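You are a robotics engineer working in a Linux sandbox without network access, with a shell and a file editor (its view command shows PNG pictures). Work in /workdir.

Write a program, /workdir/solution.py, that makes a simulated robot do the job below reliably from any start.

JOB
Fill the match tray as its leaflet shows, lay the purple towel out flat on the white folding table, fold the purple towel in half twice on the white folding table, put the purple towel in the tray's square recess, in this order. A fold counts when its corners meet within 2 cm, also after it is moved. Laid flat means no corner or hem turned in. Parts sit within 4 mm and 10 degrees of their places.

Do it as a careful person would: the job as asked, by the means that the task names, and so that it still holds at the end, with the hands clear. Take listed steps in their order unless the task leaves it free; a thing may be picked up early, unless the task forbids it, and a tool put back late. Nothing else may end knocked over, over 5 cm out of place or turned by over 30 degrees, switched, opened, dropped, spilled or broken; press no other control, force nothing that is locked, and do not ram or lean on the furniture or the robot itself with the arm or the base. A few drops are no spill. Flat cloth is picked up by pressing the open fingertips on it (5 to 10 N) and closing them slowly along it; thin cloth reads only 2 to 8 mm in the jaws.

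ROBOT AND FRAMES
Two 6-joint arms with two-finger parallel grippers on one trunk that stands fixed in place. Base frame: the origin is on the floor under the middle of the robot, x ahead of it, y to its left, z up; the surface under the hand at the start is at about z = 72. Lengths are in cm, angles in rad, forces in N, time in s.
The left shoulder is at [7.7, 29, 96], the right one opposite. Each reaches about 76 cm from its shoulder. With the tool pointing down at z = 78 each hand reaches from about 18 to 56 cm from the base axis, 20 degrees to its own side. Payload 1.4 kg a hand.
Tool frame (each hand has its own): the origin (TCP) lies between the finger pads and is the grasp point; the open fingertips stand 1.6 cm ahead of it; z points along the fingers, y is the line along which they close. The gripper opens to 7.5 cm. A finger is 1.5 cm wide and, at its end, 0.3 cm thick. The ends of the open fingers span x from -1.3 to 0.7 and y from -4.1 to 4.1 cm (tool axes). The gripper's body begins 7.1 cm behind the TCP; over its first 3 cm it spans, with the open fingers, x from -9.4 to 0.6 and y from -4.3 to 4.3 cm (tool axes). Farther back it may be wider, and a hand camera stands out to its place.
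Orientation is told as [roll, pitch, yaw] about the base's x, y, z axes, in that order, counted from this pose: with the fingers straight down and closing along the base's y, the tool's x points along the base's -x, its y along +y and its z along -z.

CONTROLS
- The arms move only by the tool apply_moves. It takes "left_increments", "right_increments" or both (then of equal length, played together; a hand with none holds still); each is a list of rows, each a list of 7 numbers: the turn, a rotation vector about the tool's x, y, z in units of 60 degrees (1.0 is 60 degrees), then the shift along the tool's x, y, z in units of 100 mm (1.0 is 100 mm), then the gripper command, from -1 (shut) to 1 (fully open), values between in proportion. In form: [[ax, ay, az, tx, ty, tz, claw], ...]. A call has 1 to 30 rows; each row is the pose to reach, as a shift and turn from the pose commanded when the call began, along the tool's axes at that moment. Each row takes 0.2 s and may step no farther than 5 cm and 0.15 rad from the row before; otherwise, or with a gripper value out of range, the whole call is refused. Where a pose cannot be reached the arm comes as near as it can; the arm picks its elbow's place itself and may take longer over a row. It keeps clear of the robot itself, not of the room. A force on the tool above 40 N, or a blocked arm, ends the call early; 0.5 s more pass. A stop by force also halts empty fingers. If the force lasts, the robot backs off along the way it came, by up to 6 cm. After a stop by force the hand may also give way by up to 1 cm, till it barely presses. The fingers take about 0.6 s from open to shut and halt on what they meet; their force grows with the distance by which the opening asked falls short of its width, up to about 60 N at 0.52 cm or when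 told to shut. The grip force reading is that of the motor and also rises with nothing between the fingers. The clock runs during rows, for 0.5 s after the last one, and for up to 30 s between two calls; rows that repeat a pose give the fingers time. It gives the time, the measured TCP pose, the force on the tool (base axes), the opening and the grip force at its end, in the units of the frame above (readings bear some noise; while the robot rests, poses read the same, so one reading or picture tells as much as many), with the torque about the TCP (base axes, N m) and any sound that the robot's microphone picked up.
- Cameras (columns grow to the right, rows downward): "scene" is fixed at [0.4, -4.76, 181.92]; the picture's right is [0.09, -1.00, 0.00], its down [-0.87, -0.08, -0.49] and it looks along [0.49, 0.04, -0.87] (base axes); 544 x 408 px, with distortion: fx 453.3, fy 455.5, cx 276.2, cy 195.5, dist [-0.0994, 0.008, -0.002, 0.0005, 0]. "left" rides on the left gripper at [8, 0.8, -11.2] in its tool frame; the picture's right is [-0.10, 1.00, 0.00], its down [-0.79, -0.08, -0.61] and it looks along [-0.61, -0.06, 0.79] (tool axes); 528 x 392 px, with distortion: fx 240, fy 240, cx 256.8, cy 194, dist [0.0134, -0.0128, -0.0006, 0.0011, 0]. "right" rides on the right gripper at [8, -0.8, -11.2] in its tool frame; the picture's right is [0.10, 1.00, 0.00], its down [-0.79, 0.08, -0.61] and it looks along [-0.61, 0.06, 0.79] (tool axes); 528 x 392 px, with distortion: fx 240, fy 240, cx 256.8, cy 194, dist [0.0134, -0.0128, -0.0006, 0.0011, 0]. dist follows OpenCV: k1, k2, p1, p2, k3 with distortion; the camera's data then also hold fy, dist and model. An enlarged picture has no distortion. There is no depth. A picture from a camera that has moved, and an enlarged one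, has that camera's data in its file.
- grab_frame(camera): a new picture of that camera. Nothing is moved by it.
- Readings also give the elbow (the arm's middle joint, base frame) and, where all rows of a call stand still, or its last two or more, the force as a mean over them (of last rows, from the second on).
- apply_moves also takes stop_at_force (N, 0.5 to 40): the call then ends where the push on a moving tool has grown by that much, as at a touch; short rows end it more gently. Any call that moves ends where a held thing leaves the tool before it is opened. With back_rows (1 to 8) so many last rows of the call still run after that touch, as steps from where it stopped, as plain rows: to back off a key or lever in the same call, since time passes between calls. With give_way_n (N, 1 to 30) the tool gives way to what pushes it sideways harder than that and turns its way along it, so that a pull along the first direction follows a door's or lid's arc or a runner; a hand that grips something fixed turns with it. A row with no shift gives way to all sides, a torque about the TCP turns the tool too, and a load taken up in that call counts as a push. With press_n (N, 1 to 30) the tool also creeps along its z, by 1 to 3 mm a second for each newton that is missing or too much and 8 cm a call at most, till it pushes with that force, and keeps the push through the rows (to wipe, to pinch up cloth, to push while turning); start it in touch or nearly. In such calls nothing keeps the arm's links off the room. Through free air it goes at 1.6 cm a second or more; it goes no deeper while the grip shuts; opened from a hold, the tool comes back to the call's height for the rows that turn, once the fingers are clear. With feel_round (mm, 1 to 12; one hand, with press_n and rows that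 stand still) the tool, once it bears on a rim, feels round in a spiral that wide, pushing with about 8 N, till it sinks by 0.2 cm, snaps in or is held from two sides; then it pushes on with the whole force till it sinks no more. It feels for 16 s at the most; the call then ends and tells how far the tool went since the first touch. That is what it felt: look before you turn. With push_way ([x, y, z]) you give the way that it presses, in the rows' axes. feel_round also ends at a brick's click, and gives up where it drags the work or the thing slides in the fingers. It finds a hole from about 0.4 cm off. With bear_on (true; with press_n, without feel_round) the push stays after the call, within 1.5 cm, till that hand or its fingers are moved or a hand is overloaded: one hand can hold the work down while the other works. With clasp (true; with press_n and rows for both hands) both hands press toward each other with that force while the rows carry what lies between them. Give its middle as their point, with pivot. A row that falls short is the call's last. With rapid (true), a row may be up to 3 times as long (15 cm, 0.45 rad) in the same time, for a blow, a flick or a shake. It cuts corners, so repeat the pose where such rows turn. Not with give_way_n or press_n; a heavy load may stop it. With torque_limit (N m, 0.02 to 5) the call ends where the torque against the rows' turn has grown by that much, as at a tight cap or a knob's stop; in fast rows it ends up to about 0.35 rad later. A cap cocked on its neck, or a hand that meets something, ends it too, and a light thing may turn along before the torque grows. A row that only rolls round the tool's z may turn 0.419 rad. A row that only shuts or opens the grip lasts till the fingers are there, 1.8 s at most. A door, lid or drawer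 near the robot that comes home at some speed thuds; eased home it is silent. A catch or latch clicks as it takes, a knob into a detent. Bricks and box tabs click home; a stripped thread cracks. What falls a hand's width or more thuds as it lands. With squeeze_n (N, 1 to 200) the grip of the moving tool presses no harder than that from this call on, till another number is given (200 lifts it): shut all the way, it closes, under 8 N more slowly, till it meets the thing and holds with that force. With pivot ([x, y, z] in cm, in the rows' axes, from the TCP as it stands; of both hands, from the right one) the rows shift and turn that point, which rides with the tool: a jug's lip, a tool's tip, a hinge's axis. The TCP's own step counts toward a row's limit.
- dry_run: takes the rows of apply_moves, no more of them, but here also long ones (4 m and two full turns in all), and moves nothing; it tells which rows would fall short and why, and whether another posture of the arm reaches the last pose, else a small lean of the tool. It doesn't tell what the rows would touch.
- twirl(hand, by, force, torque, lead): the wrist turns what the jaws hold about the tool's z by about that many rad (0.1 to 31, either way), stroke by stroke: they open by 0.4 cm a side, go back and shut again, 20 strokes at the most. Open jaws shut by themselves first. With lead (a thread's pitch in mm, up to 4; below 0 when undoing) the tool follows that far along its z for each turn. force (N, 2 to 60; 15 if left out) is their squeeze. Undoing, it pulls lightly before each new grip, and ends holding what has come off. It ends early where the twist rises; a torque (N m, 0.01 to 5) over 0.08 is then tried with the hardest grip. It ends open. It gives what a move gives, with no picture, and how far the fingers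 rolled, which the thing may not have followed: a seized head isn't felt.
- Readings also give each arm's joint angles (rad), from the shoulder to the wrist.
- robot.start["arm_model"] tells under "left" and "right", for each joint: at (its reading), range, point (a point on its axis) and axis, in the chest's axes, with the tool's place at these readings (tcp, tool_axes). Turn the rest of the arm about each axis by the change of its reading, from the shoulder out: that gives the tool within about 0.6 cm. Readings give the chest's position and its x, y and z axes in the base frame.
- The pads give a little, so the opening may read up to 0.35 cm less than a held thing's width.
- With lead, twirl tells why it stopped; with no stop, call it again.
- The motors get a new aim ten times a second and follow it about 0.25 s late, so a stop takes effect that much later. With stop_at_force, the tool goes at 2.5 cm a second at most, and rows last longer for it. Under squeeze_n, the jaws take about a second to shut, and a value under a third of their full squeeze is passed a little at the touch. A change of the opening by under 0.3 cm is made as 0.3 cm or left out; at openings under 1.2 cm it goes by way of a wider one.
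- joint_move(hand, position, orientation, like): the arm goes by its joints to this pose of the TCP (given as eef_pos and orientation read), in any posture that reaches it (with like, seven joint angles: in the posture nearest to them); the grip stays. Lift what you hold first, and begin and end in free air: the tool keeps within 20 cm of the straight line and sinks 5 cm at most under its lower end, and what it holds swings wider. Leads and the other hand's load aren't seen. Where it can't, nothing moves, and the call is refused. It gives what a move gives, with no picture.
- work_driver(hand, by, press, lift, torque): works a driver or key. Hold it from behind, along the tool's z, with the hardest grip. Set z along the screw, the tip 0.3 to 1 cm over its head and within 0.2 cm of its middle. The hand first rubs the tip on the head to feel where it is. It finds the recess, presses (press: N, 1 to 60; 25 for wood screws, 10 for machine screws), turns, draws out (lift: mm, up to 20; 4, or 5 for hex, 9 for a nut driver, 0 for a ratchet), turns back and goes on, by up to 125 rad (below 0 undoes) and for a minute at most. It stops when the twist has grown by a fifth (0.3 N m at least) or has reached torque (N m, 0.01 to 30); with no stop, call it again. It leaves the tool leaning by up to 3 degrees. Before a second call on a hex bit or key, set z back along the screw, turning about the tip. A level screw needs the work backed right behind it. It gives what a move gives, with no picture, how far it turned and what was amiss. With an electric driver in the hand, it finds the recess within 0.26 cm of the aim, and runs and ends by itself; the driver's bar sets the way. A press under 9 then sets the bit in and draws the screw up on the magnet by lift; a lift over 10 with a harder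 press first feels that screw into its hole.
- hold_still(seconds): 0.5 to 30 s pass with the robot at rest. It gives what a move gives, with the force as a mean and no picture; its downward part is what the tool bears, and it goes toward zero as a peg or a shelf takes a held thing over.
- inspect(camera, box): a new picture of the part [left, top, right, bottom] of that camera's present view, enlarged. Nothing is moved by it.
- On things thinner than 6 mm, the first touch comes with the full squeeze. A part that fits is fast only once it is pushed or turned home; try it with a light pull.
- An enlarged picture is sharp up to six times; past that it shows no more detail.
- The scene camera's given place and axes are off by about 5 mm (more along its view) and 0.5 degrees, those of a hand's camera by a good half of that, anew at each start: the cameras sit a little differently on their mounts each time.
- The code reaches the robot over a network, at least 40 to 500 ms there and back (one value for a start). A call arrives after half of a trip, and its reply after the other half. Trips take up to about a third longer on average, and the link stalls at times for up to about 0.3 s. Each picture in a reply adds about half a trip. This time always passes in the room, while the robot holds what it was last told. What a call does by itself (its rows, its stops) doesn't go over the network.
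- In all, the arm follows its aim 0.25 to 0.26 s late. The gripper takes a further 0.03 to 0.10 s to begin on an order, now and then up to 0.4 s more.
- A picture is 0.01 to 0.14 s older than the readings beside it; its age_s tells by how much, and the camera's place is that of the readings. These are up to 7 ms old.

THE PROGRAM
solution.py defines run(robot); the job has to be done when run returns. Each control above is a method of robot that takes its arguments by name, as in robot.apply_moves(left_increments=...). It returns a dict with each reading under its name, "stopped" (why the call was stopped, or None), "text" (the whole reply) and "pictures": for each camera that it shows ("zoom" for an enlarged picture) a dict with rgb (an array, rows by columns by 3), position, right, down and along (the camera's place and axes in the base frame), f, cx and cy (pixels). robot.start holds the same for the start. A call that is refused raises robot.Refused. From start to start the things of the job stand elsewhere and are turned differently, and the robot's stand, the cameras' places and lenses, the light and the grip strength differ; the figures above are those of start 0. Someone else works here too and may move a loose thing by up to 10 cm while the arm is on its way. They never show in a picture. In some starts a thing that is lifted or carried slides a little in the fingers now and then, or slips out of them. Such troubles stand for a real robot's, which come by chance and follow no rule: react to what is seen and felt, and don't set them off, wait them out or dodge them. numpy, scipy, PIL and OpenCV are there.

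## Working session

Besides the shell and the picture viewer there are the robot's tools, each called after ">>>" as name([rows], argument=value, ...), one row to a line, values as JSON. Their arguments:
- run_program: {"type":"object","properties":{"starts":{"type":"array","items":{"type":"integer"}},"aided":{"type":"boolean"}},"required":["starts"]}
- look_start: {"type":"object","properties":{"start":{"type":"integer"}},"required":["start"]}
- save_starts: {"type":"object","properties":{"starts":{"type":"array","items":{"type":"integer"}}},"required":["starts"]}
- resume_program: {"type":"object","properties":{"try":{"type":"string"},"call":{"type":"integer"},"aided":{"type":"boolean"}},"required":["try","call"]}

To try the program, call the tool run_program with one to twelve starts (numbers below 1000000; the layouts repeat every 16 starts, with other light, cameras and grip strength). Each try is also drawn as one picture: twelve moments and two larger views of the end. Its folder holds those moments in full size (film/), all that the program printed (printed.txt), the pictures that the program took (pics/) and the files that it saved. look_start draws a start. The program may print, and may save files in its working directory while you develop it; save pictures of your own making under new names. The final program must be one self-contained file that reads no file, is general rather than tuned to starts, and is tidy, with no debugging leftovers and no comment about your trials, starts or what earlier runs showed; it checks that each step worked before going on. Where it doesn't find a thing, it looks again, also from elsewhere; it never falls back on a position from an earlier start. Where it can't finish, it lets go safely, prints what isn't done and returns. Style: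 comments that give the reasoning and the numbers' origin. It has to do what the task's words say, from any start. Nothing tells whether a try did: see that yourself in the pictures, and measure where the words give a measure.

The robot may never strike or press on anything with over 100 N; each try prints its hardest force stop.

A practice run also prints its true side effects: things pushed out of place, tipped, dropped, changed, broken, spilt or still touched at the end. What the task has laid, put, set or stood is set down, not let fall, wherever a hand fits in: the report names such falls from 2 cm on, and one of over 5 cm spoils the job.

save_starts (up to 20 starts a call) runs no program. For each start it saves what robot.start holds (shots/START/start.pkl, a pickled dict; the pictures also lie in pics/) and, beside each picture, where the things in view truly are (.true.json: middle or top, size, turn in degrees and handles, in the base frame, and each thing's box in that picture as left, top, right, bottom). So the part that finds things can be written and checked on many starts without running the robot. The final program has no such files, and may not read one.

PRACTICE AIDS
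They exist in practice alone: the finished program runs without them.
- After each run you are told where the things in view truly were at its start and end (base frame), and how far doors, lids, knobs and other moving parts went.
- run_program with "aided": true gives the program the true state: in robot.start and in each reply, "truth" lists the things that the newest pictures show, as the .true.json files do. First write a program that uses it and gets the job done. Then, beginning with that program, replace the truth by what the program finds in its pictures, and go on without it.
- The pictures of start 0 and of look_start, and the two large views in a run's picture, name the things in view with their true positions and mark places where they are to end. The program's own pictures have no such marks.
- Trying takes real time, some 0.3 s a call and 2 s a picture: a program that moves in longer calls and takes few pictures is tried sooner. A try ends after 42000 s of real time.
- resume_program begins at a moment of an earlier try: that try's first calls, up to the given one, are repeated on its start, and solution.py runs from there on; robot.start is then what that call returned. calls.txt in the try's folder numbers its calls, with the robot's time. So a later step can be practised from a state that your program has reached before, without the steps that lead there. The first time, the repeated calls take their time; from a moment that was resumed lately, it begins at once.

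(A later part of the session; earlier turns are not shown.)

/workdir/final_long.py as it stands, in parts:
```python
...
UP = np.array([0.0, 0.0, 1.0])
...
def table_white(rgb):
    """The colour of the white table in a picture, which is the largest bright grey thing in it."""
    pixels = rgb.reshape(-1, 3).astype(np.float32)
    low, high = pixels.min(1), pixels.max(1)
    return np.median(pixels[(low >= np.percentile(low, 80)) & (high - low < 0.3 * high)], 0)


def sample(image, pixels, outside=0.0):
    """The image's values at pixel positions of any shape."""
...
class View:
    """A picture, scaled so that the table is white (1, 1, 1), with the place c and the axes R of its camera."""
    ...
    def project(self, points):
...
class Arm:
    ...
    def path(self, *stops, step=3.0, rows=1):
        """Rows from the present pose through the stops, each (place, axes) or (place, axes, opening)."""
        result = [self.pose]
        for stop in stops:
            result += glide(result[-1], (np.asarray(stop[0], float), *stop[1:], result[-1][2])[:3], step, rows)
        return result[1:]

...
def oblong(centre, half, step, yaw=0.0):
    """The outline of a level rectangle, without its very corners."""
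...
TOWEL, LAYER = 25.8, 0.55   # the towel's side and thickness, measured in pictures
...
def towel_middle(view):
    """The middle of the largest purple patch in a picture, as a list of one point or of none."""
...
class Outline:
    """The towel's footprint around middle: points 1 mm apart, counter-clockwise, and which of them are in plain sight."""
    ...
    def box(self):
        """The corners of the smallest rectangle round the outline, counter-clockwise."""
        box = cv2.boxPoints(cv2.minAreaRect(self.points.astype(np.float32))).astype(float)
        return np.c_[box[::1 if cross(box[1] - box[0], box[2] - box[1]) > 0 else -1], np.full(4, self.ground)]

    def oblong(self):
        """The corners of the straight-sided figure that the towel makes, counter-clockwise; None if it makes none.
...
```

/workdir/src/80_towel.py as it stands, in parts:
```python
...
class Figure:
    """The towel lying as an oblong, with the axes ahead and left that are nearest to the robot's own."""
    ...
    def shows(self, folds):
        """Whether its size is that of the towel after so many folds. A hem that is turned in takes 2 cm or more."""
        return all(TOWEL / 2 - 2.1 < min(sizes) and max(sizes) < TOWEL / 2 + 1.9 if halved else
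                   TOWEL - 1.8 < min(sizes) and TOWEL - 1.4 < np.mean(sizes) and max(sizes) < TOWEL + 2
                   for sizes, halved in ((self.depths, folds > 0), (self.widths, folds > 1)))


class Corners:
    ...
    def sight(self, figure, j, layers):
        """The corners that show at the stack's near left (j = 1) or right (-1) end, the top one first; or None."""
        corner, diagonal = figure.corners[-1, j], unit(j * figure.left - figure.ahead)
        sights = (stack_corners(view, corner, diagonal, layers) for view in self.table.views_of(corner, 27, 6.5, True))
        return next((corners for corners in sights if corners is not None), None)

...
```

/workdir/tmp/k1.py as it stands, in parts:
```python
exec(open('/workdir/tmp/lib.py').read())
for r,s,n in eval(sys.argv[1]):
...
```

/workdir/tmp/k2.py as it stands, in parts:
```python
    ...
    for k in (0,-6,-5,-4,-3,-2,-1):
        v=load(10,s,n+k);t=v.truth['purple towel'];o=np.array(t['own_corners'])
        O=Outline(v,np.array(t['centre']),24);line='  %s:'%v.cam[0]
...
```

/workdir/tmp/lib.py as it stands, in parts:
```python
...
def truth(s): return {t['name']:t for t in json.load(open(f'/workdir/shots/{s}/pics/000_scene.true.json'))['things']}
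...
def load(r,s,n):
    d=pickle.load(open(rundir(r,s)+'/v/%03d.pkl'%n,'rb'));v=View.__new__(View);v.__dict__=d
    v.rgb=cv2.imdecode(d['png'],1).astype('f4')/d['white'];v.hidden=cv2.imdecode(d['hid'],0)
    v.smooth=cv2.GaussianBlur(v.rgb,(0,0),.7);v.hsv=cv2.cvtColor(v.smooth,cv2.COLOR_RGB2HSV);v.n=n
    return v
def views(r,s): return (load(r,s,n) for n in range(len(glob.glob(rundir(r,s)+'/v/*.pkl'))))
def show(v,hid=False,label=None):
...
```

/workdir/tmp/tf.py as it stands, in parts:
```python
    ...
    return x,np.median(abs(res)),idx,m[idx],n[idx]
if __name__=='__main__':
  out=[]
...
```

View /workdir/tmp/a.png

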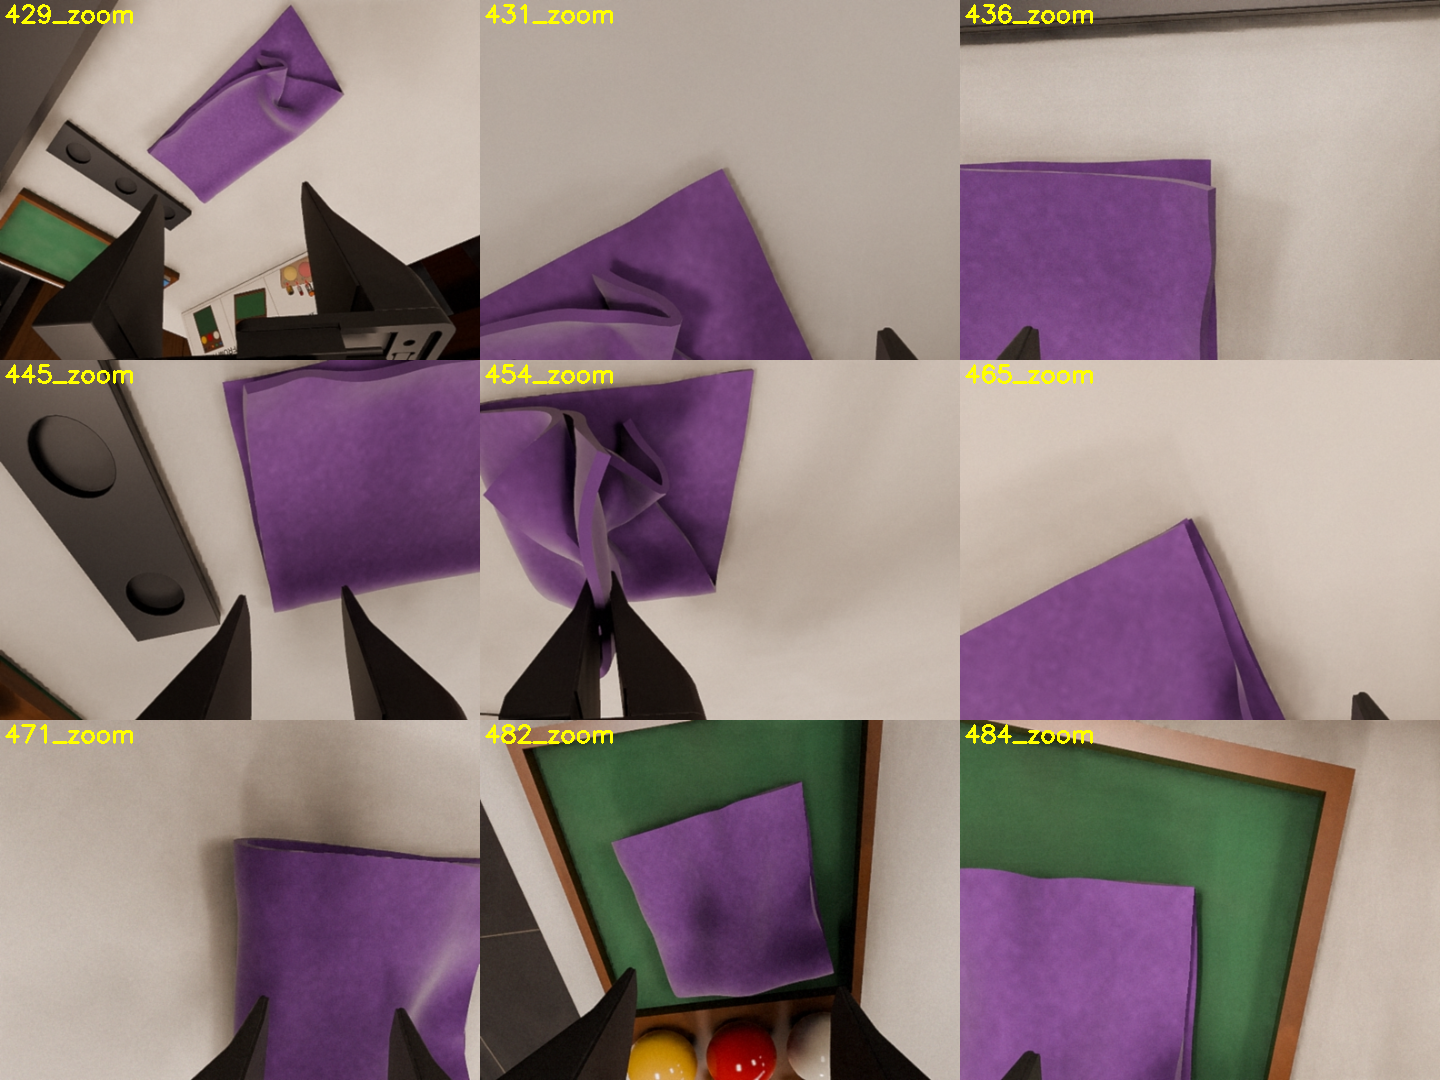

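```bash
cd /workdir && cat runs/050_start200/pics/425_zoom.json | head -c 600; echo; cat > tmp/ie.py <<'EOF'
exec(open('/workdir/tmp/lib.py').read())
import os
def pic(path,white=None):
    d=json.load(open(path[:-4]+'.json'));d=d.get('camera',d) if isinstance(d.get('camera'),dict) else d
    rgb=cv2.imread(path)[:,:,::-1];d=dict(d,rgb=rgb);d.setdefault('f',d.get('fx'))
    return View(d,white if white is not None else table_white(rgb))
def figure_in(v):
    m=towel_middle(v)
    if not m: return None
    for folds in 1,2,0:
        o=Outline([v],m[0],28,2**folds)
        if o.area<80 or o.seen.mean()<0.93: return None
        f=Figure(o.box())
        if f.shows(folds) and (folds or o.oblong() is not None): return folds,f,o.oblong() is not None
def patch(v,f,folds,inset=-1.0,cell=0.07):
    a,b=np.mean(f.depths)/2-inset,np.mean(f.widths)/2-inset
    P=f.middle+2**folds*LAYER*UP+np.arange(-a,a,cell)[:,None,None]*f.ahead+np.arange(-b,b,cell)[None,:,None]*f.left
    return sample(v.rgb,v.project(P)),sample(v.hidden,v.project(P),1)
if __name__=='__main__':
    out=[]
    if sys.argv[1]=='a':
      for d in sorted(glob.glob('/workdir/runs/050_*')):
        ps=sorted(glob.glob(d+'/pics/*.png'),key=lambda p:int(os.path.basename(p).split('_')[0]))
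        white=table_white(cv2.imread(ps[0] if 'scene' in ps[0] else [p for p in ps if 'scene' in p][0])[:,:,::-1])
        for p,q in zip(ps,ps[1:]):
            if 'scene' in p and 'zoom' in q and int(os.path.basename(q).split('_')[0])>150:
                v=pic(q,white);r=figure_in(v)
                if r: out.append((d[-3:],os.path.basename(q)[:-9],'scene',r[0],r[2],None,*patch(v,r[1],r[0])))
    else:
      for d in sorted(glob.glob('/workdir/runs/04[67]_*')):
        run,s=int(d.split('/')[-1][:3]),int(d.split('start')[-1])
        for n in range(55,len(glob.glob(d+'/v/*.pkl'))):
            h=pickle.load(open(d+'/v/%03d.pkl'%n,'rb'))
            if h['cam']!='scene' and h['tag']!='views_of' or h['dist'].any(): continue
            v=load(run,s,n);r=figure_in(v)
            if r: out.append((s,n,h['cam'],r[0],r[2],v.truth.get('purple towel',{}).get('corners'),*patch(v,r[1],r[0])))
    pickle.dump(out,open('/workdir/tmp/ie_%s.pkl'%sys.argv[1],'wb'));print(len(out))
EOF
(timeout 570 python3 tmp/ie.py b > tmp/o2 2>&1 &); timeout 560 python3 tmp/ie.py a; sleep 45; cat tmp/o2
```

```text
{"position": [9.03, 74.83, 139.35], "right": [-0.9048, -0.4258, 0.0], "down": [-0.227, 0.4823, -0.8461], "along": [0.3603, -0.7656, -0.533], "f": 1009.3, "cx": 238.8, "cy": -53.0, "age_s": 0.095}
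94
```

```bash
cd /workdir && sleep 20; cat tmp/o2; cat > tmp/ie2.py <<'EOF'
exec(open('/workdir/tmp/lib.py').read())
import os
D=sum((pickle.load(open('/workdir/tmp/ie_%s.pkl'%k,'rb')) for k in 'ab' if os.path.exists('/workdir/tmp/ie_%s.pkl'%k)),[])
def metric(rgb,inset=3.0,thr=1.0):
    b=np.log(rgb.mean(2)+0.03);g=np.hypot(*(gaussian_filter(b,1.6,o) for o in((0,1),(1,0))))/0.07
    k=int((inset+1)/0.07);g=g[k:-k,k:-k]
    return (g>thr).sum()*0.07**2,np.percentile(g,99),np.median(g)
if __name__=='__main__':
  R=[]
  for d in D:
    if d[3]==0: continue
    R.append((metric(d[6])[1],d))
  R.sort(key=lambda r:-r[0]);print(len(R),np.percentile([r[0] for r in R],[10,50,75,90,95]))
  ims=[]
  for m,d in R[:24]:
    c=d[5];gap=None
    if c is not None:
        c=np.array(c)[:,:2];p=np.sort(pdist(c));gap=p[1] if d[3]==1 else p[-1]
    print(d[:5],'p99 %.2f'%m,'area>.7 %.2f >1 %.2f'%(metric(d[6],3,.7)[0],metric(d[6])[0]),'med %.2f'%metric(d[6])[2],'true',gap and round(gap,1))
    im=np.clip(d[6][:,:,::-1]*330,0,255).astype('u1');can=np.zeros((230,400,3),'u1');h,w=min(230,im.shape[0]),min(400,im.shape[1]);can[:h,:w]=im[:h,:w]
    cv2.putText(can,'%s %s %.2f'%(d[0],d[1],m),(4,18),0,.6,(0,255,255),2);ims.append(cv2.resize(can,(300,172)))
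  cv2.imwrite('/workdir/tmp/a.png',np.vstack([np.hstack(ims[i:i+4]) for i in range(0,24,4)]))
EOF
python3 tmp/ie2.py
```

```text
63 [0.13 0.21 0.24 0.3  0.47]
('200', '425', 'scene', 1, False) p99 2.39 area>.7 11.26 >1 6.87 med 0.10 true None
('202', '729', 'scene', 2, False) p99 0.61 area>.7 0.36 >1 0.12 med 0.07 true None
('193', '727', 'scene', 2, True) p99 0.59 area>.7 0.13 >1 0.00 med 0.15 true None
('193', '1106', 'scene', 2, True) p99 0.47 area>.7 0.00 >1 0.00 med 0.10 true None
('193', '696', 'scene', 2, True) p99 0.46 area>.7 0.00 >1 0.00 med 0.14 true None
('193', '642', 'scene', 2, True) p99 0.45 area>.7 0.00 >1 0.00 med 0.09 true None
('192', '477', 'scene', 2, True) p99 0.30 area>.7 0.00 >1 0.00 med 0.08 true None
('200', '462', 'scene', 2, True) p99 0.29 area>.7 0.00 >1 0.00 med 0.10 true None
('202', '1158', 'scene', 2, True) p99 0.29 area>.7 0.00 >1 0.00 med 0.06 true None
('202', '432', 'scene', 1, False) p99 0.29 area>.7 0.00 >1 0.00 med 0.06 true None
('193', '405', 'scene', 2, True) p99 0.26 area>.7 0.00 >1 0.00 med 0.09 true None
('193', '978', 'scene', 2, True) p99 0.26 area>.7 0.00 >1 0.00 med 0.08 true None
('202', '390', 'scene', 2, True) p99 0.25 area>.7 0.00 >1 0.00 med 0.06 true None
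('193', '890', 'scene', 1, False) p99 0.25 area>.7 0.00 >1 0.00 med 0.08 true None
('198', '374', 'scene', 2, True) p99 0.25 area>.7 0.00 >1 0.00 med 0.09 true None
('198', '349', 'scene', 1, True) p99 0.24 area>.7 0.00 >1 0.00 med 0.09 true None
('199', '490', 'scene', 1, True) p99 0.24 area>.7 0.00 >1 0.00 med 0.08 true None
('193', '1018', 'scene', 1, True) p99 0.24 area>.7 0.00 >1 0.00 med 0.08 true None
('202', '770', 'scene', 1, True) p99 0.23 area>.7 0.00 >1 0.00 med 0.05 true None
('195', '458', 'scene', 2, True) p99 0.23 area>.7 0.00 >1 0.00 med 0.09 true None
('195', '430', 'scene', 1, True) p99 0.23 area>.7 0.00 >1 0.00 med 0.09 true None
('195', '495', 'scene', 1, True) p99 0.23 area>.7 0.00 >1 0.00 med 0.09 true None
('202', '863', 'scene', 2, True) p99 0.23 area>.7 0.00 >1 0.00 med 0.06 true None
('197', '569', 'scene', 2, True) p99 0.23 area>.7 0.00 >1 0.00 med 0.08 true None
```

View /workdir/tmp/a.png

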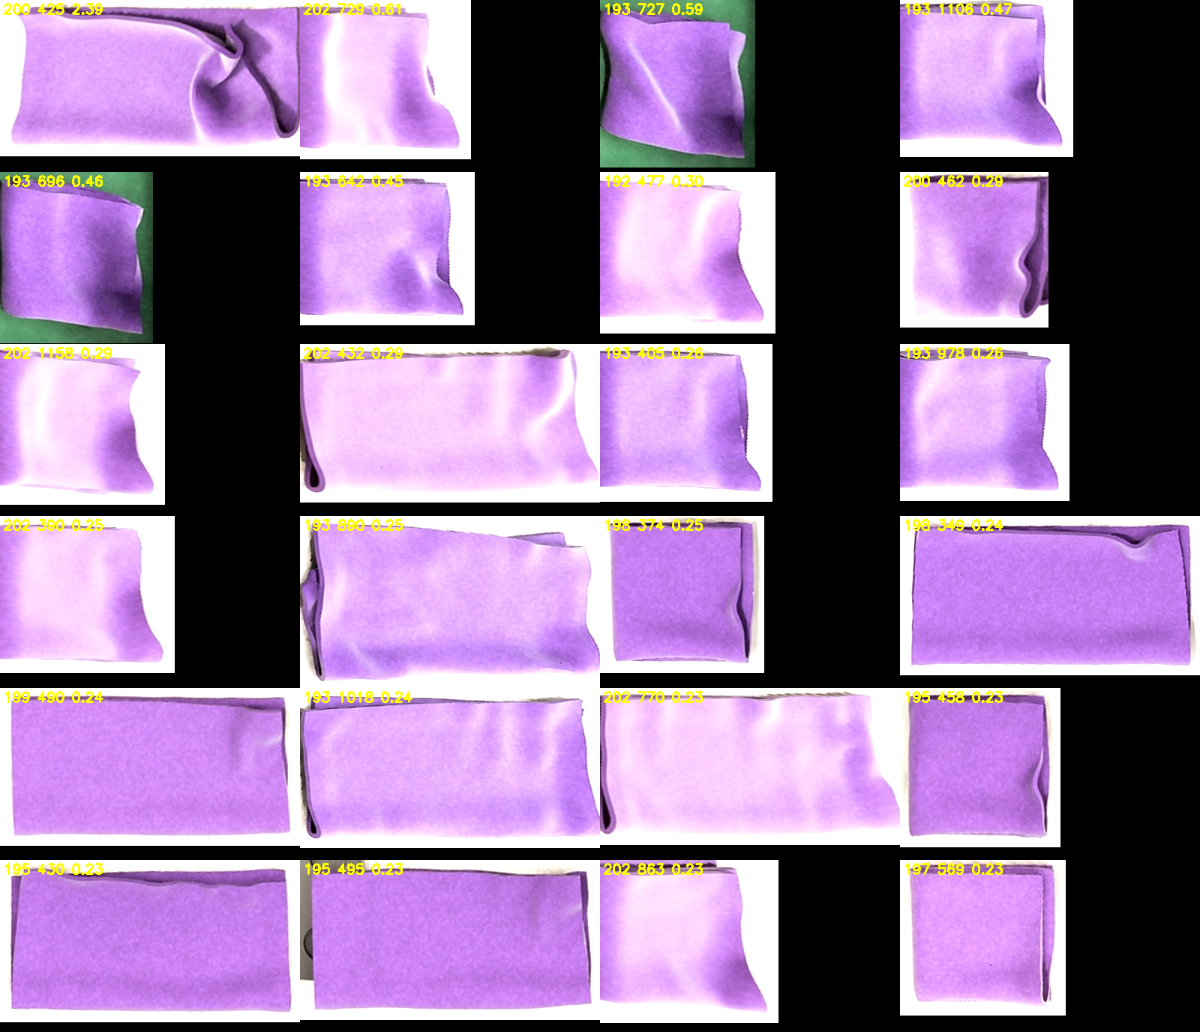

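```bash
cd /workdir && ls src && wc -l src/*.py solution.py && cmp solution.py final_long.py && echo same && cat build.sh && cat tmp/ed.py && ls -la tmp/ie*
```

```text
10_base.py
20_rig.py
30_tray.py
40_parts.py
50_fill.py
60_outline.py
70_cloth.py
80_towel.py
90_main.py
base.py
dev.py
dev2.py
   227 src/10_base.py
   332 src/20_rig.py
   363 src/30_tray.py
   206 src/40_parts.py
   578 src/50_fill.py
   155 src/60_outline.py
   343 src/70_cloth.py
   568 src/80_towel.py
    34 src/90_main.py
   111 src/base.py
    46 src/dev.py
    90 src/dev2.py
  2806 solution.py
  5859 total
same
#!/bin/bash
# usage: build.sh files...
cat "$@" > /workdir/solution.py
def sub(path,old,new,count=1):
    path='/workdir/src/'+path;s=open(path).read()
    assert old in s,(path,old[:60])
    open(path,'w').write(s.replace(old,new) if count==0 else s.replace(old,new,count))
def between(path,a,b,new):
    path='/workdir/src/'+path;s=open(path).read();i=s.index(a);j=s.index(b,i) if b else len(s)
    open(path,'w').write(s[:i]+new+s[j:])
B,R,T,P,F,C,M,DV='10_base.py','20_rig.py','30_tray.py','40_parts.py','50_fill.py','60_cloth.py','90_main.py','dev2.py'
-rw-r--r-- 1 agent agent      2136 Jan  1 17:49 tmp/ie.py
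-rw-r--r-- 1 agent agent      1268 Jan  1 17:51 tmp/ie2.py
-rw-r--r-- 1 agent agent 122164122 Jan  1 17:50 tmp/ie_a.pkl
-rw-r--r-- 1 agent agent 193615313 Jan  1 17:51 tmp/ie_b.pkl
```

```bash
cd /workdir && cat src/80_towel.py
```

```text
# ------------------------------------------------------------------------------------------ the towel's three steps

HANG = 25.5     # fingertips this high over the table hold the towel by two corners just clear of it
MEET = 1.9      # corners have to meet within 2 cm, and pictures tell their distance to 1 or 2 mm
ROUND = 58      # s for a look at the towel and the step that follows; six or seven do, and each mishap adds two to six
PATIENCE = 2400     # s on the robot's clock, after which no further round is begun
ASIDE = 5.0     # a pinch leaves a crease that would curl a corner for good, so hems are pinched this far from their ends
# The folds aim a little off the mirror image. In the second one the inner layer takes the shorter way and ends
# pi * LAYER, 1.7 cm, past the outer one; the first fold's shear to the left makes up for part of that. Its lead ahead, and
# the second fold's step (ahead, left), allow for how the layers creep on the way to the tray.
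LEAD, SHEAR, STEP = -0.15, 0.5, (0.25, 0.45)


class Figure:
    """The towel lying as an oblong, with the axes ahead and left that are nearest to the robot's own."""

    def __init__(self, corners):
        self.middle = corners.mean(0)
        edges = np.roll(corners, -1, 0) - corners
        self.ahead = max((unit(k * (edges[i] - edges[i + 2])) for i in (0, 1) for k in (1, -1)), key=lambda way: way[0])
        self.left = np.cross(UP, self.ahead)
        self.corners = {(i, j): corners[(corners @ (i * self.ahead + j * self.left)).argmax()]
                        for i in (1, -1) for j in (1, -1)}
        self.depths = [norm(self.corners[1, j] - self.corners[-1, j]) for j in (1, -1)]
        self.widths = [norm(self.corners[i, 1] - self.corners[i, -1]) for i in (1, -1)]

    @staticmethod
    def upright(middle, half, yaw):
        return Figure(square_about(middle, half, yaw)[[0, 2, 3, 1]])

    def local(self, steps):
        """How far these steps go ahead and to the left."""
        return steps @ np.transpose([self.ahead, self.left])

    def hem(self, i, j, aside=ASIDE, edges=2):
        """The grasp on the far (i = 1) or near (-1) hem, beside its left (j = 1) or right (-1) corner."""
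        return Grasp(self.corners[i, j], [i * self.ahead, j * self.left][:edges], 1, aside)

    def side(self, j, layers):
        """The grasp in the middle of a stack's left or right side."""
        return Grasp(self.corners[-1, j], [j * self.left, -self.ahead], layers, np.mean(self.depths) / 2)

    def shows(self, folds):
        """Whether its size is that of the towel after so many folds. A hem that is turned in takes 2 cm or more."""
        return all(TOWEL / 2 - 2.1 < min(sizes) and max(sizes) < TOWEL / 2 + 1.9 if halved else
                   TOWEL - 1.8 < min(sizes) and TOWEL - 1.4 < np.mean(sizes) and max(sizes) < TOWEL + 2
                   for sizes, halved in ((self.depths, folds > 0), (self.widths, folds > 1)))


class Corners:
    """Follows the towel's corners through both folds and into the recess, since the upper layers hide the lower ones.

    From the bottom up they end as A, B, C and D. The first fold lays B on A at the left and C on D at the right, and
    the second turns C and D over onto B. Steps are (ahead, left); the creeps are means, measured by following corners.
    """

    # Relative to D, on the way to the tray: the upper layers slide toward the raised crease less than the lower ones.
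    CREEP = {'A': (0.25, -0.5), 'B': (0.4, 0.35), 'C': (0.45, 0.35)}

    def __init__(self, table):
        self.table, self.lowest, self.hidden = table, [], []
        self.lead, self.fresh = LEAD, False

    def sight(self, figure, j, layers):
        """The corners that show at the stack's near left (j = 1) or right (-1) end, the top one first; or None."""
        corner, diagonal = figure.corners[-1, j], unit(j * figure.left - figure.ahead)
        sights = (stack_corners(view, corner, diagonal, layers) for view in self.table.views_of(corner, 27, 6.5, True))
        return next((corners for corners in sights if corners is not None), None)

    @staticmethod
    def covered(expected, seen):
        """Where corners are expected, given that they can't jut out of the stack past those that are seen."""
        return np.clip(np.reshape(expected, (-1, 2)), (seen[:, 0].min(), -np.inf), (np.inf, seen[:, 1].max()))

    def after_first_fold(self, figure):
        """How far apart the corners lie, and how far they are expected to in the recess; None if they don't show."""
        ends, self.lowest = [self.sight(figure, j, 2) for j in (1, -1)], []
        if any(end is None for end in ends):
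            return None
        left, right = (max(end[0] - end, key=norm) for end in ends)
        self.lowest = [ends[0][0] - left, ends[0][0]]
        left, right = figure.local(left), figure.local(right)
        if self.fresh:
            # Half of a fresh fold's miss is chance; the other half comes from this cloth and these arms, and would recur.
            self.lead -= 0.5 * np.clip((left[0] + right[0]) / 2 - LEAD, -1.2, 1.2)
        return max(norm(left), norm(right)), max(norm(left + (0.15, 0.8)), norm(right * (0.9, -0.6) + (0.55, 1.87)))

    def after_second_fold(self, figure):
        """The same for all four corners."""
        seen, self.hidden = self.sight(figure, 1, 4), []
        if seen is None or not self.lowest:
            return None
        seen, lowest = figure.local(seen - seen[0]), figure.local(self.lowest - seen[0])
        lowest = self.covered(lowest, seen)
        self.hidden = lowest + [self.CREEP['A'], self.CREEP['B']]
        upper = [seen[0], seen[seen[:, 1].argmax()] + self.CREEP['C']]      # C juts out to the left
        return pdist(np.r_[seen, lowest]).max(), pdist(np.r_[upper, self.hidden]).max()

    def meet(self, figure, folds):
        """Whether a fold's corners meet, with a fair chance that they will in the recess too."""
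        gaps = self.after_first_fold(figure) if folds == 1 else self.after_second_fold(figure)
        self.fresh = False
        if gaps is None:
            return False
        now, later = gaps
        print(f'After fold {folds} the corners lie {now:.1f} cm apart, and {later:.1f} cm are expected in the recess.')
        # The forecast is good to about 3 mm. A second fold gets the benefit of that, as taking it back disturbs the first.
        return now < MEET and later < MEET + 0.3 * (folds - 1)

    def meet_in_recess(self, figure):
        """Whether the corners meet: those that show, and the lowest two where they are expected."""
        seen = self.sight(figure, 1, 4)
        if seen is None:
            return False
        seen = figure.local(seen - seen[0])
        gap = pdist(np.r_[seen, self.covered(self.hidden, seen)]).max(initial=0.0)
        print(f'In the recess the corners lie {gap:.1f} cm apart.')
        return gap < MEET


class Towel:
    """The work on the towel. folds tells how far it has got: None, 0 (laid flat), 1 or 2."""

    def __init__(self, table):
        self.table, self.rig = table, table.rig
        self.hands = dict(zip(self.rig.arms.values(), (1, -1)))     # each arm's own side
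        self.middle, self.folds = table.tray.point(10, 30, TABLE), None
        self.tried, self.spreads, self.as_found = [], 0, True
        self.chart, self.bare, self.site, self.corners = None, 1.0, None, Corners(table)
        self.survey()

    def survey(self):
        """Looks where the table is bare, and chooses the site for the flat towel. Under the towel, what was known stays."""
        tray, views = self.table.tray, []
        # Beside the tray and before the left shoulder, the parked arms hide the table from the scene camera.
        for spot in tray.point(4, 44, TABLE), tray.point(-12, 38, TABLE), np.array([36.0, 24.0, TABLE]):
            views += itertools.islice(self.table.views_of(spot, 42), 1)
        self.rig.park(*self.hands, clear=square_about(tray.point(0, 44, TABLE), 16))
        self.chart, self.bare = bare_table(self.rig.look(), *views, under_towel=self.bare > 0)
        self.site = self.find_site()

    def room(self, points):
        """How far the bare table reaches around these points."""
        return sample(self.bare, self.chart.pixels(points))

    def find_site(self):
        """The place for the flat towel: on bare table, clear of the shelf, each corner in easy reach of its arm."""
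        def cost(site):
            points = square_about(at(site, TABLE), TOWEL / 2, site[2], 9)
            reach = max(norm(points[i, :2] - SHOULDER[side][:2]) for i, side in ((80, 'left'), (72, 'right')))
            # The towel lands up to 2.5 cm off, and on its right a finger has to come down beside it later.
            free = self.room(points).reshape(9, 9)
            return (3 * max(0, 2.5 - free.min()) + 1.5 * max(0, 4.5 - free[:5, 0].min()) + 0.3 * max(0, reach - 54)
                    + 2 * max(0, reach - 61) + max(0, 26.5 - points[:, 0].min()) + 3 * abs(site[2])
                    + max(0, self.table.first_tray.local(points)[:, 0].max() + 5 - LEAFLET))

        x, y, yaw = min(itertools.product(range(36, 48), range(-10, 36), np.arange(-40, 41, 8) * DEG), key=cost)
        return Figure.upright(np.array([x, y, TABLE]), TOWEL / 2, yaw)

    def see(self):
        """The towel's figure, if it lies as an oblong, and the holds for spreading it.

        The hands' cameras help out where the scene camera shows neither a whole oblong nor a good hold.
        """
        table, rig, views, holds, figure = self.table, self.rig, [], [], None
        rig.park(*self.hands, clear=square_about(self.middle, 16))
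        found = towel_middle(rig.look())
        for arm in self.hands:
            found = found or search_with_hand(rig, arm, towel_middle)
        if not found:
            raise Trouble('the towel was not found')
        self.middle = found[0]
        # A hand's picture ends just below its camera, so the towel's near half may need one of its own.
        nearer = (table.views_of(self.middle - [shift, 0, 0], 42, 25) for shift in (0, 9))
        for view in itertools.chain([rig.look(None, square_about(self.middle, 17), 2.0)], *nearer):
            view.hidden = table.covered(view, table.parts)
            views.append(view)
            outlines = [Outline(some, self.middle, 28, 2 ** (self.folds or 0)) for some in ([view], views)]
            holds += self.holds_for(outlines[0])
            for outline in outlines:
                corners = outline.oblong()
                if corners is not None and outline.seen.mean() > 0.93:
                    figure = Figure(corners)
                    if not self.folds or figure.shows(self.folds):
                        return figure, holds
            heap = self.folds is None and outline.area < 580 and max(holds, default=[0])[0] > 0.5
            if outline.seen.all() and heap or outline.seen.mean() > 0.97 and len(views) > 2:
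                break
        # A crease that stands up at one end spoils a folded towel's straight sides; its corners are checked later anyway.
        box = Figure(outline.box())
        return box if self.folds and outline.seen.mean() > 0.93 and box.shows(self.folds) else figure, holds

    # ---- laying it flat

    def holds_for(self, outline):
        """Pairs of grasps by which the towel may open out, and single ones, as (promise, a tie-break, grasps).

        Best are two neighbouring corners, a hem's length apart; then a corner and the other end of what shows of its
        hem. Either leaves the two trailing corners free for the next round. A heap can also be taken by one corner,
        which draws it out and into reach, but would spoil a towel that is mostly open. What has been tried promises less.
        """
        tips, count, options = outline.tips(), len(outline.points), []
        single = 0.03 + ramp(outline.area, 430, 300)

        def beside(i, sense):
            """The grasp on the hem that leaves a tip forward (1) or backward (-1), if enough of that hem shows."""
            corner, run = tips[i][1], outline.hem(i, sense)
            along = unit(at(outline.points[(i + sense * min(run, 80)) % count], TABLE) - corner)
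            # A short hem has to leave room for both hands.
            aside = np.interp(run, (140, 200), (3, ASIDE))
            return run >= 55 and Grasp(corner, [sense * np.cross(along, UP), -along], 1, aside)

        corners = {i: Grasp(place, sides) for i, (_, place, sides) in tips.items()}
        for i, (likeness, corner, _) in tips.items():
            options.append((0.1 * single * likeness, [corners[i]]))
            for j in tips:
                between = tips[j][1] - corner
                if not 12 < norm(between) < TOWEL + 1.5:
                    continue
                # Neighbouring corners have the cloth to one side of them; a hold across the middle leaves it doubled.
                promise = (math.sqrt((likeness + 0.05) * (tips[j][0] + 0.05)) * (0.4 + ramp(norm(between), 20, 24.5))
                           * ramp(cross(unit(between), outline.middle - corner), 0, 5) ** 2)
                for first, second in itertools.product((beside(i, 1), corners[i]), (beside(j, -1), corners[j])):
                    if first and second and promise > 0.02:
                        options.append((promise * (1 - 0.15 * (first.diagonal + second.diagonal)), [first, second]))
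            for sense in 1, -1:
                run = outline.hem(i, sense)
                if run >= 100:
                    first = beside(i, sense)
                    spot = at(outline.points[(i + sense * min(run - 15, round(10 * (TOWEL - ASIDE)))) % count], TABLE)
                    options += [(likeness * run / 380, [first, Grasp(spot, first.sides[:1])]),
                                (single * likeness * run / 450, [first])]

        def handy(hold):
            """An edge that runs ahead makes one arm reach across the other, above all if it is the towel's left one."""
            spots = [grasp.spot for grasp in hold]
            loss = 0.75 if np.mean(spots, 0)[1] > outline.middle[1] else 0.25
            return (1 - loss * ramp(abs(unit(spots[0] - spots[-1])[0]), 0.8, 0.92)) * 0.85 ** sum(
                norm(spot - old) < 4 for spot in spots for old in self.tried)

        return [(promise * handy(hold), id(hold), hold) for promise, hold in options]

    def plan_spread(self, hold):
        """How the hands can take the towel by these grasps and lay it on the site, never turning it over; or None.

        Returns (cost, their first axes, their last axes, the grasps, the grasps at the end, the route between them).
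        """
        site, options = self.site, []
        for arms, i in itertools.product(itertools.permutations(self.hands, len(hold)), (1, -1)):
            starts = {arm: hold[arms.index(arm)] for arm in self.hands if arm in arms}
            left, right = (list(starts.values())[k].point for k in (0, -1))
            ends = {arm: site.hem(i, self.hands[arm], start.aside, len(start.sides)) for arm, start in starts.items()}
< truncated lines 255-310 >
... self.tried = self.tried, self.tried + 4 * [grasp.spot for grasp in starts.values()]
        pinch(rig, starts, first)
        stops = {arm: ends[arm].held(R) for arm, R in last.items()}
        curve = route({arm: (tip_of(arm), arm.pose[1]) for arm in starts}, stops)
        follow(rig, curve, 4, 0.0, 0.08)
        self.tried = []
        follow(rig, curve, 18, 0.08)
        if route is not self.towing:
            self.lay(curve(1.0), stops)
            self.tried = before[-4:] + [tip_of(arm) for arm in ends]
        self.middle, self.as_found = self.site.middle, False
        release(rig, {arm: end.shifted(tip_of(arm) - stops[arm][0]) for arm, end in ends.items()}, last)

    def lay(self, aloft, stops):
        """Pulls the hanging towel taut, if two hands hold it, and lays it down, dragging it after them to their stops."""
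        top, goal = (np.mean([point for point, _ in each.values()], 0) for each in (aloft, stops))

        def hands(centre, span):
            return {arm: (centre + self.hands[arm] * span / 2 * self.site.left, R) for arm, (_, R) in stops.items()}

        span = asked = math.dist(*map(tip_of, stops)) if len(stops) == 2 else 0.0
        # The arms are springs: once the cloth is taut they lag, and 8 mm of that is a pull of 2 to 4 N.
        while asked - span < 0.8 and 0 < asked < TOWEL + 2:
            asked += 1.3
            follow(self.rig, lambda t: hands(top, span + t * (asked - span)), 3)
            span = math.dist(*map(tip_of, stops))
        # The trailing edge first brushes the table, which flips a curled corner back before it can be caught under.
        follow(self.rig, lambda t: hands(at(top + min(1.0, t / 0.9) * (goal - top),
                                            TABLE + np.interp(t, (0, 0.3, 0.86, 1), (HANG, HANG - 5, 1.3, 0.5))), span), 26)

    # ---- folding it

    @staticmethod
    def arch(starts, ends):
        """The curve of a fold. It rises at 55 degrees: any steeper, it would pull the half that stays after it."""
        height = min(HANG - 4, 0.45 * max(norm(ends[arm][0] - start) for arm, (start, _) in starts.items()))
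        return lambda t: {arm: (start + t * (ends[arm][0] - start) + height * math.sin(math.pi * t) * UP,
                                blend(R, ends[arm][1], t)) for arm, (start, R) in starts.items()}

    def fold(self, figure):
        """Folds the far half onto the near one with both hands, or then the right half onto the left one with one hand.

        The pinched spot goes to its mirror image. Returns False if the arms can't do that where the towel lies.
        """
        rig, ahead, left = self.rig, figure.ahead, figure.left
        if self.folds == 0:
            if self.room(figure.corners[-1, -1] + TOWEL / 4 * ahead) < min(1.2, self.room(self.site.corners[-1, -1]) - 2):
                return False    # the second fold's outer finger would come down on something
            starts, targets = ({arm: figure.hem(i, j) for arm, j in self.hands.items()} for i in (1, -1))
            # Cloth doesn't shear, so the upper layer can only be set aside by turning it about the crease's middle.
            across, aims = ahead, {arm: (self.corners.lead + j * SHEAR * (1 - 2 * ASIDE / TOWEL)) * ahead
                                   + SHEAR * (1 - 2 * BITE[1] / TOWEL) * left for arm, j in self.hands.items()}
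        else:
            arm = rig.arms['left']
            starts, targets = {arm: figure.side(-1, 2)}, {arm: figure.side(1, 2)}
            across, aims = left, {arm: np.dot(STEP, [ahead, left])}
        lift = (2 ** self.folds * LAYER + 0.15) * UP
        plan = transfer(self.table, starts, {arm: target.shifted(lift) for arm, target in targets.items()}, self.arch,
                        30, 9, mirrored=True)
        if not plan:
            return False
        _, first, last = plan
        if self.folds:
            targets[arm] = sighted(rig, arm, targets[arm], last[arm])
            starts[arm] = sighted(rig, arm, starts[arm], first[arm])
        bites = pinch(rig, starts, first)
        held = {arm: (tip_of(arm), arm.pose[1]) for arm in starts}

        def ends():
            result = {}
            for arm, target in targets.items():
                p, R = target.pose(last[arm], target.shut)
                spot = target.point + bites[arm] - 2 * (bites[arm] @ across) * across + aims[arm]
                result[arm] = target.shifted(at(spot - p - R @ target.finger(last[arm], target.shut), 0.0) + lift)
            return result

        def curve():
            return self.arch(held, {arm: end.held(last[arm]) for arm, end in ends().items()})

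        follow(rig, curve(), 4, 0.0, 0.1)
        follow(rig, curve(), 16, 0.1, 0.8)
        targets = {arm: target.found_by(rig, arm) or target for arm, target in targets.items()}
        follow(rig, curve(), 7, 0.8, 0.98)
        trim(rig, {arm: (*end.pose(last[arm], end.shut), 0.0) for arm, end in ends().items()})
        release(rig, ends(), last)
        self.folds, self.corners.fresh = self.folds + 1, True
        return True

    def unfold(self, figure, folds, stowed=False):
        """Takes the last of so many folds back, and returns whether the arms could.

        The upper half is turned over its crease; from the recess it is drawn out as far onto the site as an arm reaches.
        """
        rig, ahead, left, site = self.rig, figure.ahead, figure.left, self.site
        past = TOWEL / 2 + 0.5      # a little more than the half's length pulls the crease out
        if folds == 1:
            choices = [{arm: (Grasp(figure.corners[-1, j], [-ahead, j * left], 2, ASIDE, peel=True),
                              figure.hem(1, j).shifted(past * ahead)) for arm, j in self.hands.items()}]
        else:
            goals = ([(site.corners[-1, 1] - short * site.left, [site.left, -site.ahead]) for short in (0, 5, 10, 15)]
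                     if stowed else [(figure.corners[-1, -1] - past * left, [-left, -ahead])])
            choices = [{arm: (Grasp(figure.corners[-1, 1], [left, -ahead], 4, aside, peel=True), Grasp(*goal, 2, aside))}
                       for goal in goals for aside in (TOWEL / 4, TOWEL / 4 + 3) for arm in self.hands]
        for choice in choices:
            starts, ends = ({arm: pair[k] for arm, pair in choice.items()} for k in (0, 1))
            plan = transfer(self.table, starts, ends, self.arch, 30, 50 if stowed else 30, mirrored=not stowed)
            if plan:
                _, first, last = plan
                pinch(rig, starts, first)
                curve = self.arch({arm: (tip_of(arm), arm.pose[1]) for arm in starts},
                                  {arm: end.held(last[arm]) for arm, end in ends.items()})
                follow(rig, curve, 4, 0.0, 0.08)
                follow(rig, curve, 36 if stowed else 22, 0.08)
                release(rig, ends, last)
                self.folds, self.middle = folds - 1, site.middle
                return True
        return False

    # ---- putting it in the tray

    @staticmethod
    def sledging(arm, start, end, scooped, first, last):
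        """The curve that draws the packet along behind its raised crease, from the fingertips' pose scooped.

        Hanging free, its layers would swing apart; lying flat, the lowest would drag behind. With the crease 8.5 cm up
        a third of it trails. Over the recess the crease comes down steeply, so that the corners stay where they are.
        """
        (origin, R0), (goal, R1) = scooped, end.held(last)
        high = at(goal + 2 * end.inward, TABLE + 8.5)
        length = norm(high - origin)
        knots = np.array([origin, origin - length / 4 * start.inward, high + length / 2 * end.inward, high])

        def curve(t):
            if t > 0.8:
                down = (t - 0.8) / 0.2
                return {arm: (high + (goal - high) * [down ** 2, down ** 2, down], R1)}
            t /= 0.8
            place = np.array([(1 - t) ** 3, 3 * t * (1 - t) ** 2, 3 * t * t * (1 - t), t ** 3]) @ knots
            gone = norm((place - origin)[:2])
            R = blend(blend(R0, start.held(first)[1], ramp(gone, 2, 10)), R1, ramp(t, 0.25, 0.75))
            return {arm: (at(place, np.interp(gone, (0, 6), (origin[2], high[2]))), R)}

        return curve

    def plan_stow(self, arm, figure):
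        """The grasps and the hand's axes at both ends of the packet's way, as (start, end, first, last).

        The hand takes the last crease 3.5 cm from the hems, which keeps the layers from rolling over each other there.
        Its tilt, and the packet's place and turn in the recess, are chosen so that it passes between shelf and balls.
        """
        table, tray, yaw = self.table, self.table.tray, heading(figure.ahead)
        start = Grasp(figure.corners[-1, -1], [-figure.left, -figure.ahead], 4, 3.5)
        for tilt, shift, skew in sorted(itertools.product(range(-4, 37, 4), np.arange(-3, 5) * 0.5, range(-8, 13, 4)),
                                        key=lambda choice: norm(np.subtract(choice, (2, 0, 0)) / (8, 1, 6))):
            turn = rot([0, 0, tray.yaw + skew * DEG - yaw])
            # The crease is let go 9 mm up, with the packet a little left of the middle: it unrolls to the right.
            end = Grasp(tray.point(RECESS_U + shift, 0.8, TRAY_FLOOR + 0.9) + turn @ (start.point - figure.middle),
                        [turn @ side for side in start.sides], 4, start.aside)
            first, last = attitude(yaw, tilt * DEG), attitude(tray.yaw + skew * DEG, tilt * DEG)
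            (p, R, _), (place, axes) = start.scooping(first, 2.2, 1.1), end.pose(last, end.shut)
            poses = [(p, R, 1.1), start.scooping(first, -1.2, 4.0), (place, axes, 3.0)]
            poses += [(place - 3 * end.inward + lift * UP, axes, 3.0) for lift in (1, HOVER)]
            if (all(arm.slack(p, R) > 0.02 and table.clearance(p + gripper_points(arm, gap) @ R.T, None, False) > 0.5
                    for p, R, gap in poses)
                    and passable(table, self.sledging(arm, start, end, (p + R @ pad(R), R), first, last))):
                return start, end, first, last
        raise Trouble('the recess is out of reach')

    def stow(self, figure):
        """Takes the packet by its last crease, where no layer can slip out, and lays it in the recess."""
        table, rig, arm = self.table, self.rig, self.rig.arms['right']
        pose = table.lookout(arm, table.tray.point(0, 0), 34)
        if pose:
            rig.go(arm, *pose, OPEN)
            table.update_tray(arm)
        start, end, first, last = self.plan_stow(arm, figure)
        scoop(rig, arm, start, first)
        curve = self.sledging(arm, start, end, (tip_of(arm), arm.pose[1]), first, last)
        for rows, *part in (8, 0.0, 0.12), (30, 0.12, 0.8), (14, 0.8, 1.0):
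            follow(rig, curve, rows, *part)
        unscoop(rig, arm, end)
        self.middle = table.tray.point(RECESS_U, 0, TRAY_FLOOR)

    def see_packet(self):
        """The packet's figure in a hand's picture of the recess, or None, and whether it lies inside that recess."""
        for view in self.table.views_of(self.middle, 30, 13):
            outline = Outline([self.table.measure_tray(view) or view], self.middle, 16, 4)
            if outline.area > 100 and outline.seen.mean() > 0.9:
                inside = self.table.tray.local(np.c_[outline.points, np.zeros(len(outline.points))])[:, :2] - (RECESS_U, 0)
                figure = Figure(outline.box())
                if max(figure.depths + figure.widths) < TOWEL / 2 + 3.5:
                    return figure, (abs(inside) < np.add(RECESS_HALF, 0.3)).all()
                break
        return None, False

    def put_down(self):
        """After a mishap: whatever the shut jaws may still hold is laid down across the site, and let go."""
        rig, site = self.rig, self.site
        arms = [arm for arm in self.hands if arm.opening == 0]
        if not arms:
            return
        tips = {arm: tip_of(arm) for arm in arms}
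        middle = np.mean(list(tips.values()), 0)
        if middle[2] > TABLE + 7:
            side = math.copysign(1, (middle - site.middle) @ site.ahead)
            for past, z in (5, middle[2]), (-8, TABLE + 2):
                place = at(site.middle + past * side * site.ahead, z)
                rig.move(in_step({arm: (*tip_pose(arm, at(tips[arm] - middle + place, place[2]), arm.pose[1]), 0.0)
                                  for arm in arms}, 2.0), touching=True)
        else:
            rig.move(in_step({arm: (*tip_pose(arm, at(tips[arm], min(tips[arm][2], TABLE + 3)), arm.pose[1]), 0.0)
                              for arm in arms}, 1.0), touching=True)
        # A rolled hand rises as it opens, or its lower finger would push on the table.
        for rises in {arm: 2.3 * abs(arm.pose[1][2, 1]) for arm in arms}, dict.fromkeys(arms, HOVER):
            rig.move(in_step({arm: (arm.pose[0] + rises[arm] * UP, arm.pose[1], 4.5) for arm in arms}, 0.8), touching=True)

    def step(self, rounds_left):
        """Looks, and does the next step that the towel's shape allows; returns whether it now lies in the recess as asked.

        A fold whose corners are apart is taken back while there are rounds enough to do it again. Any other wrong shape
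        is laid flat anew.
        """
        figure, holds = self.see()
        self.folds = next((folds for folds in (self.folds or 0, 0) if figure and figure.shows(folds)), None)
        if self.folds and not self.corners.meet(figure, self.folds) and rounds_left > 3.5:
            went_on = self.unfold(figure, self.folds)
        elif self.folds == 2:
            self.stow(figure)
            packet, inside = self.see_packet()
            if inside and self.corners.meet_in_recess(packet):
                return True
            if inside and rounds_left < 4.5:
                self.folds = 1
                raise Trouble('the corners were not seen to meet in the recess')
            self.folds = None
            if packet:
                self.unfold(packet, 2, stowed=True)
            return False
        elif self.folds is not None:
            went_on = self.fold(figure)
        else:
            # A doubled towel is best opened by turning its upper half back.
            went_on = figure and figure.shows(1) and self.unfold(figure, 1)
        if not went_on:
            self.folds, self.spreads = None, self.spreads + 1
            # Something may have been moved onto the site.
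            if self.spreads % 5 == 0:
                self.survey()
            self.spread(holds)
        return False

    def work(self):
        while (rounds_left := (PATIENCE - self.rig.time) / ROUND) > 0:
            try:
                if self.step(rounds_left):
                    return
            except (Mishap, self.rig.robot.Refused):
                self.put_down()
        raise Trouble('the towel would not ' + ('lie flat' if self.folds is None else 'stay folded'))
```

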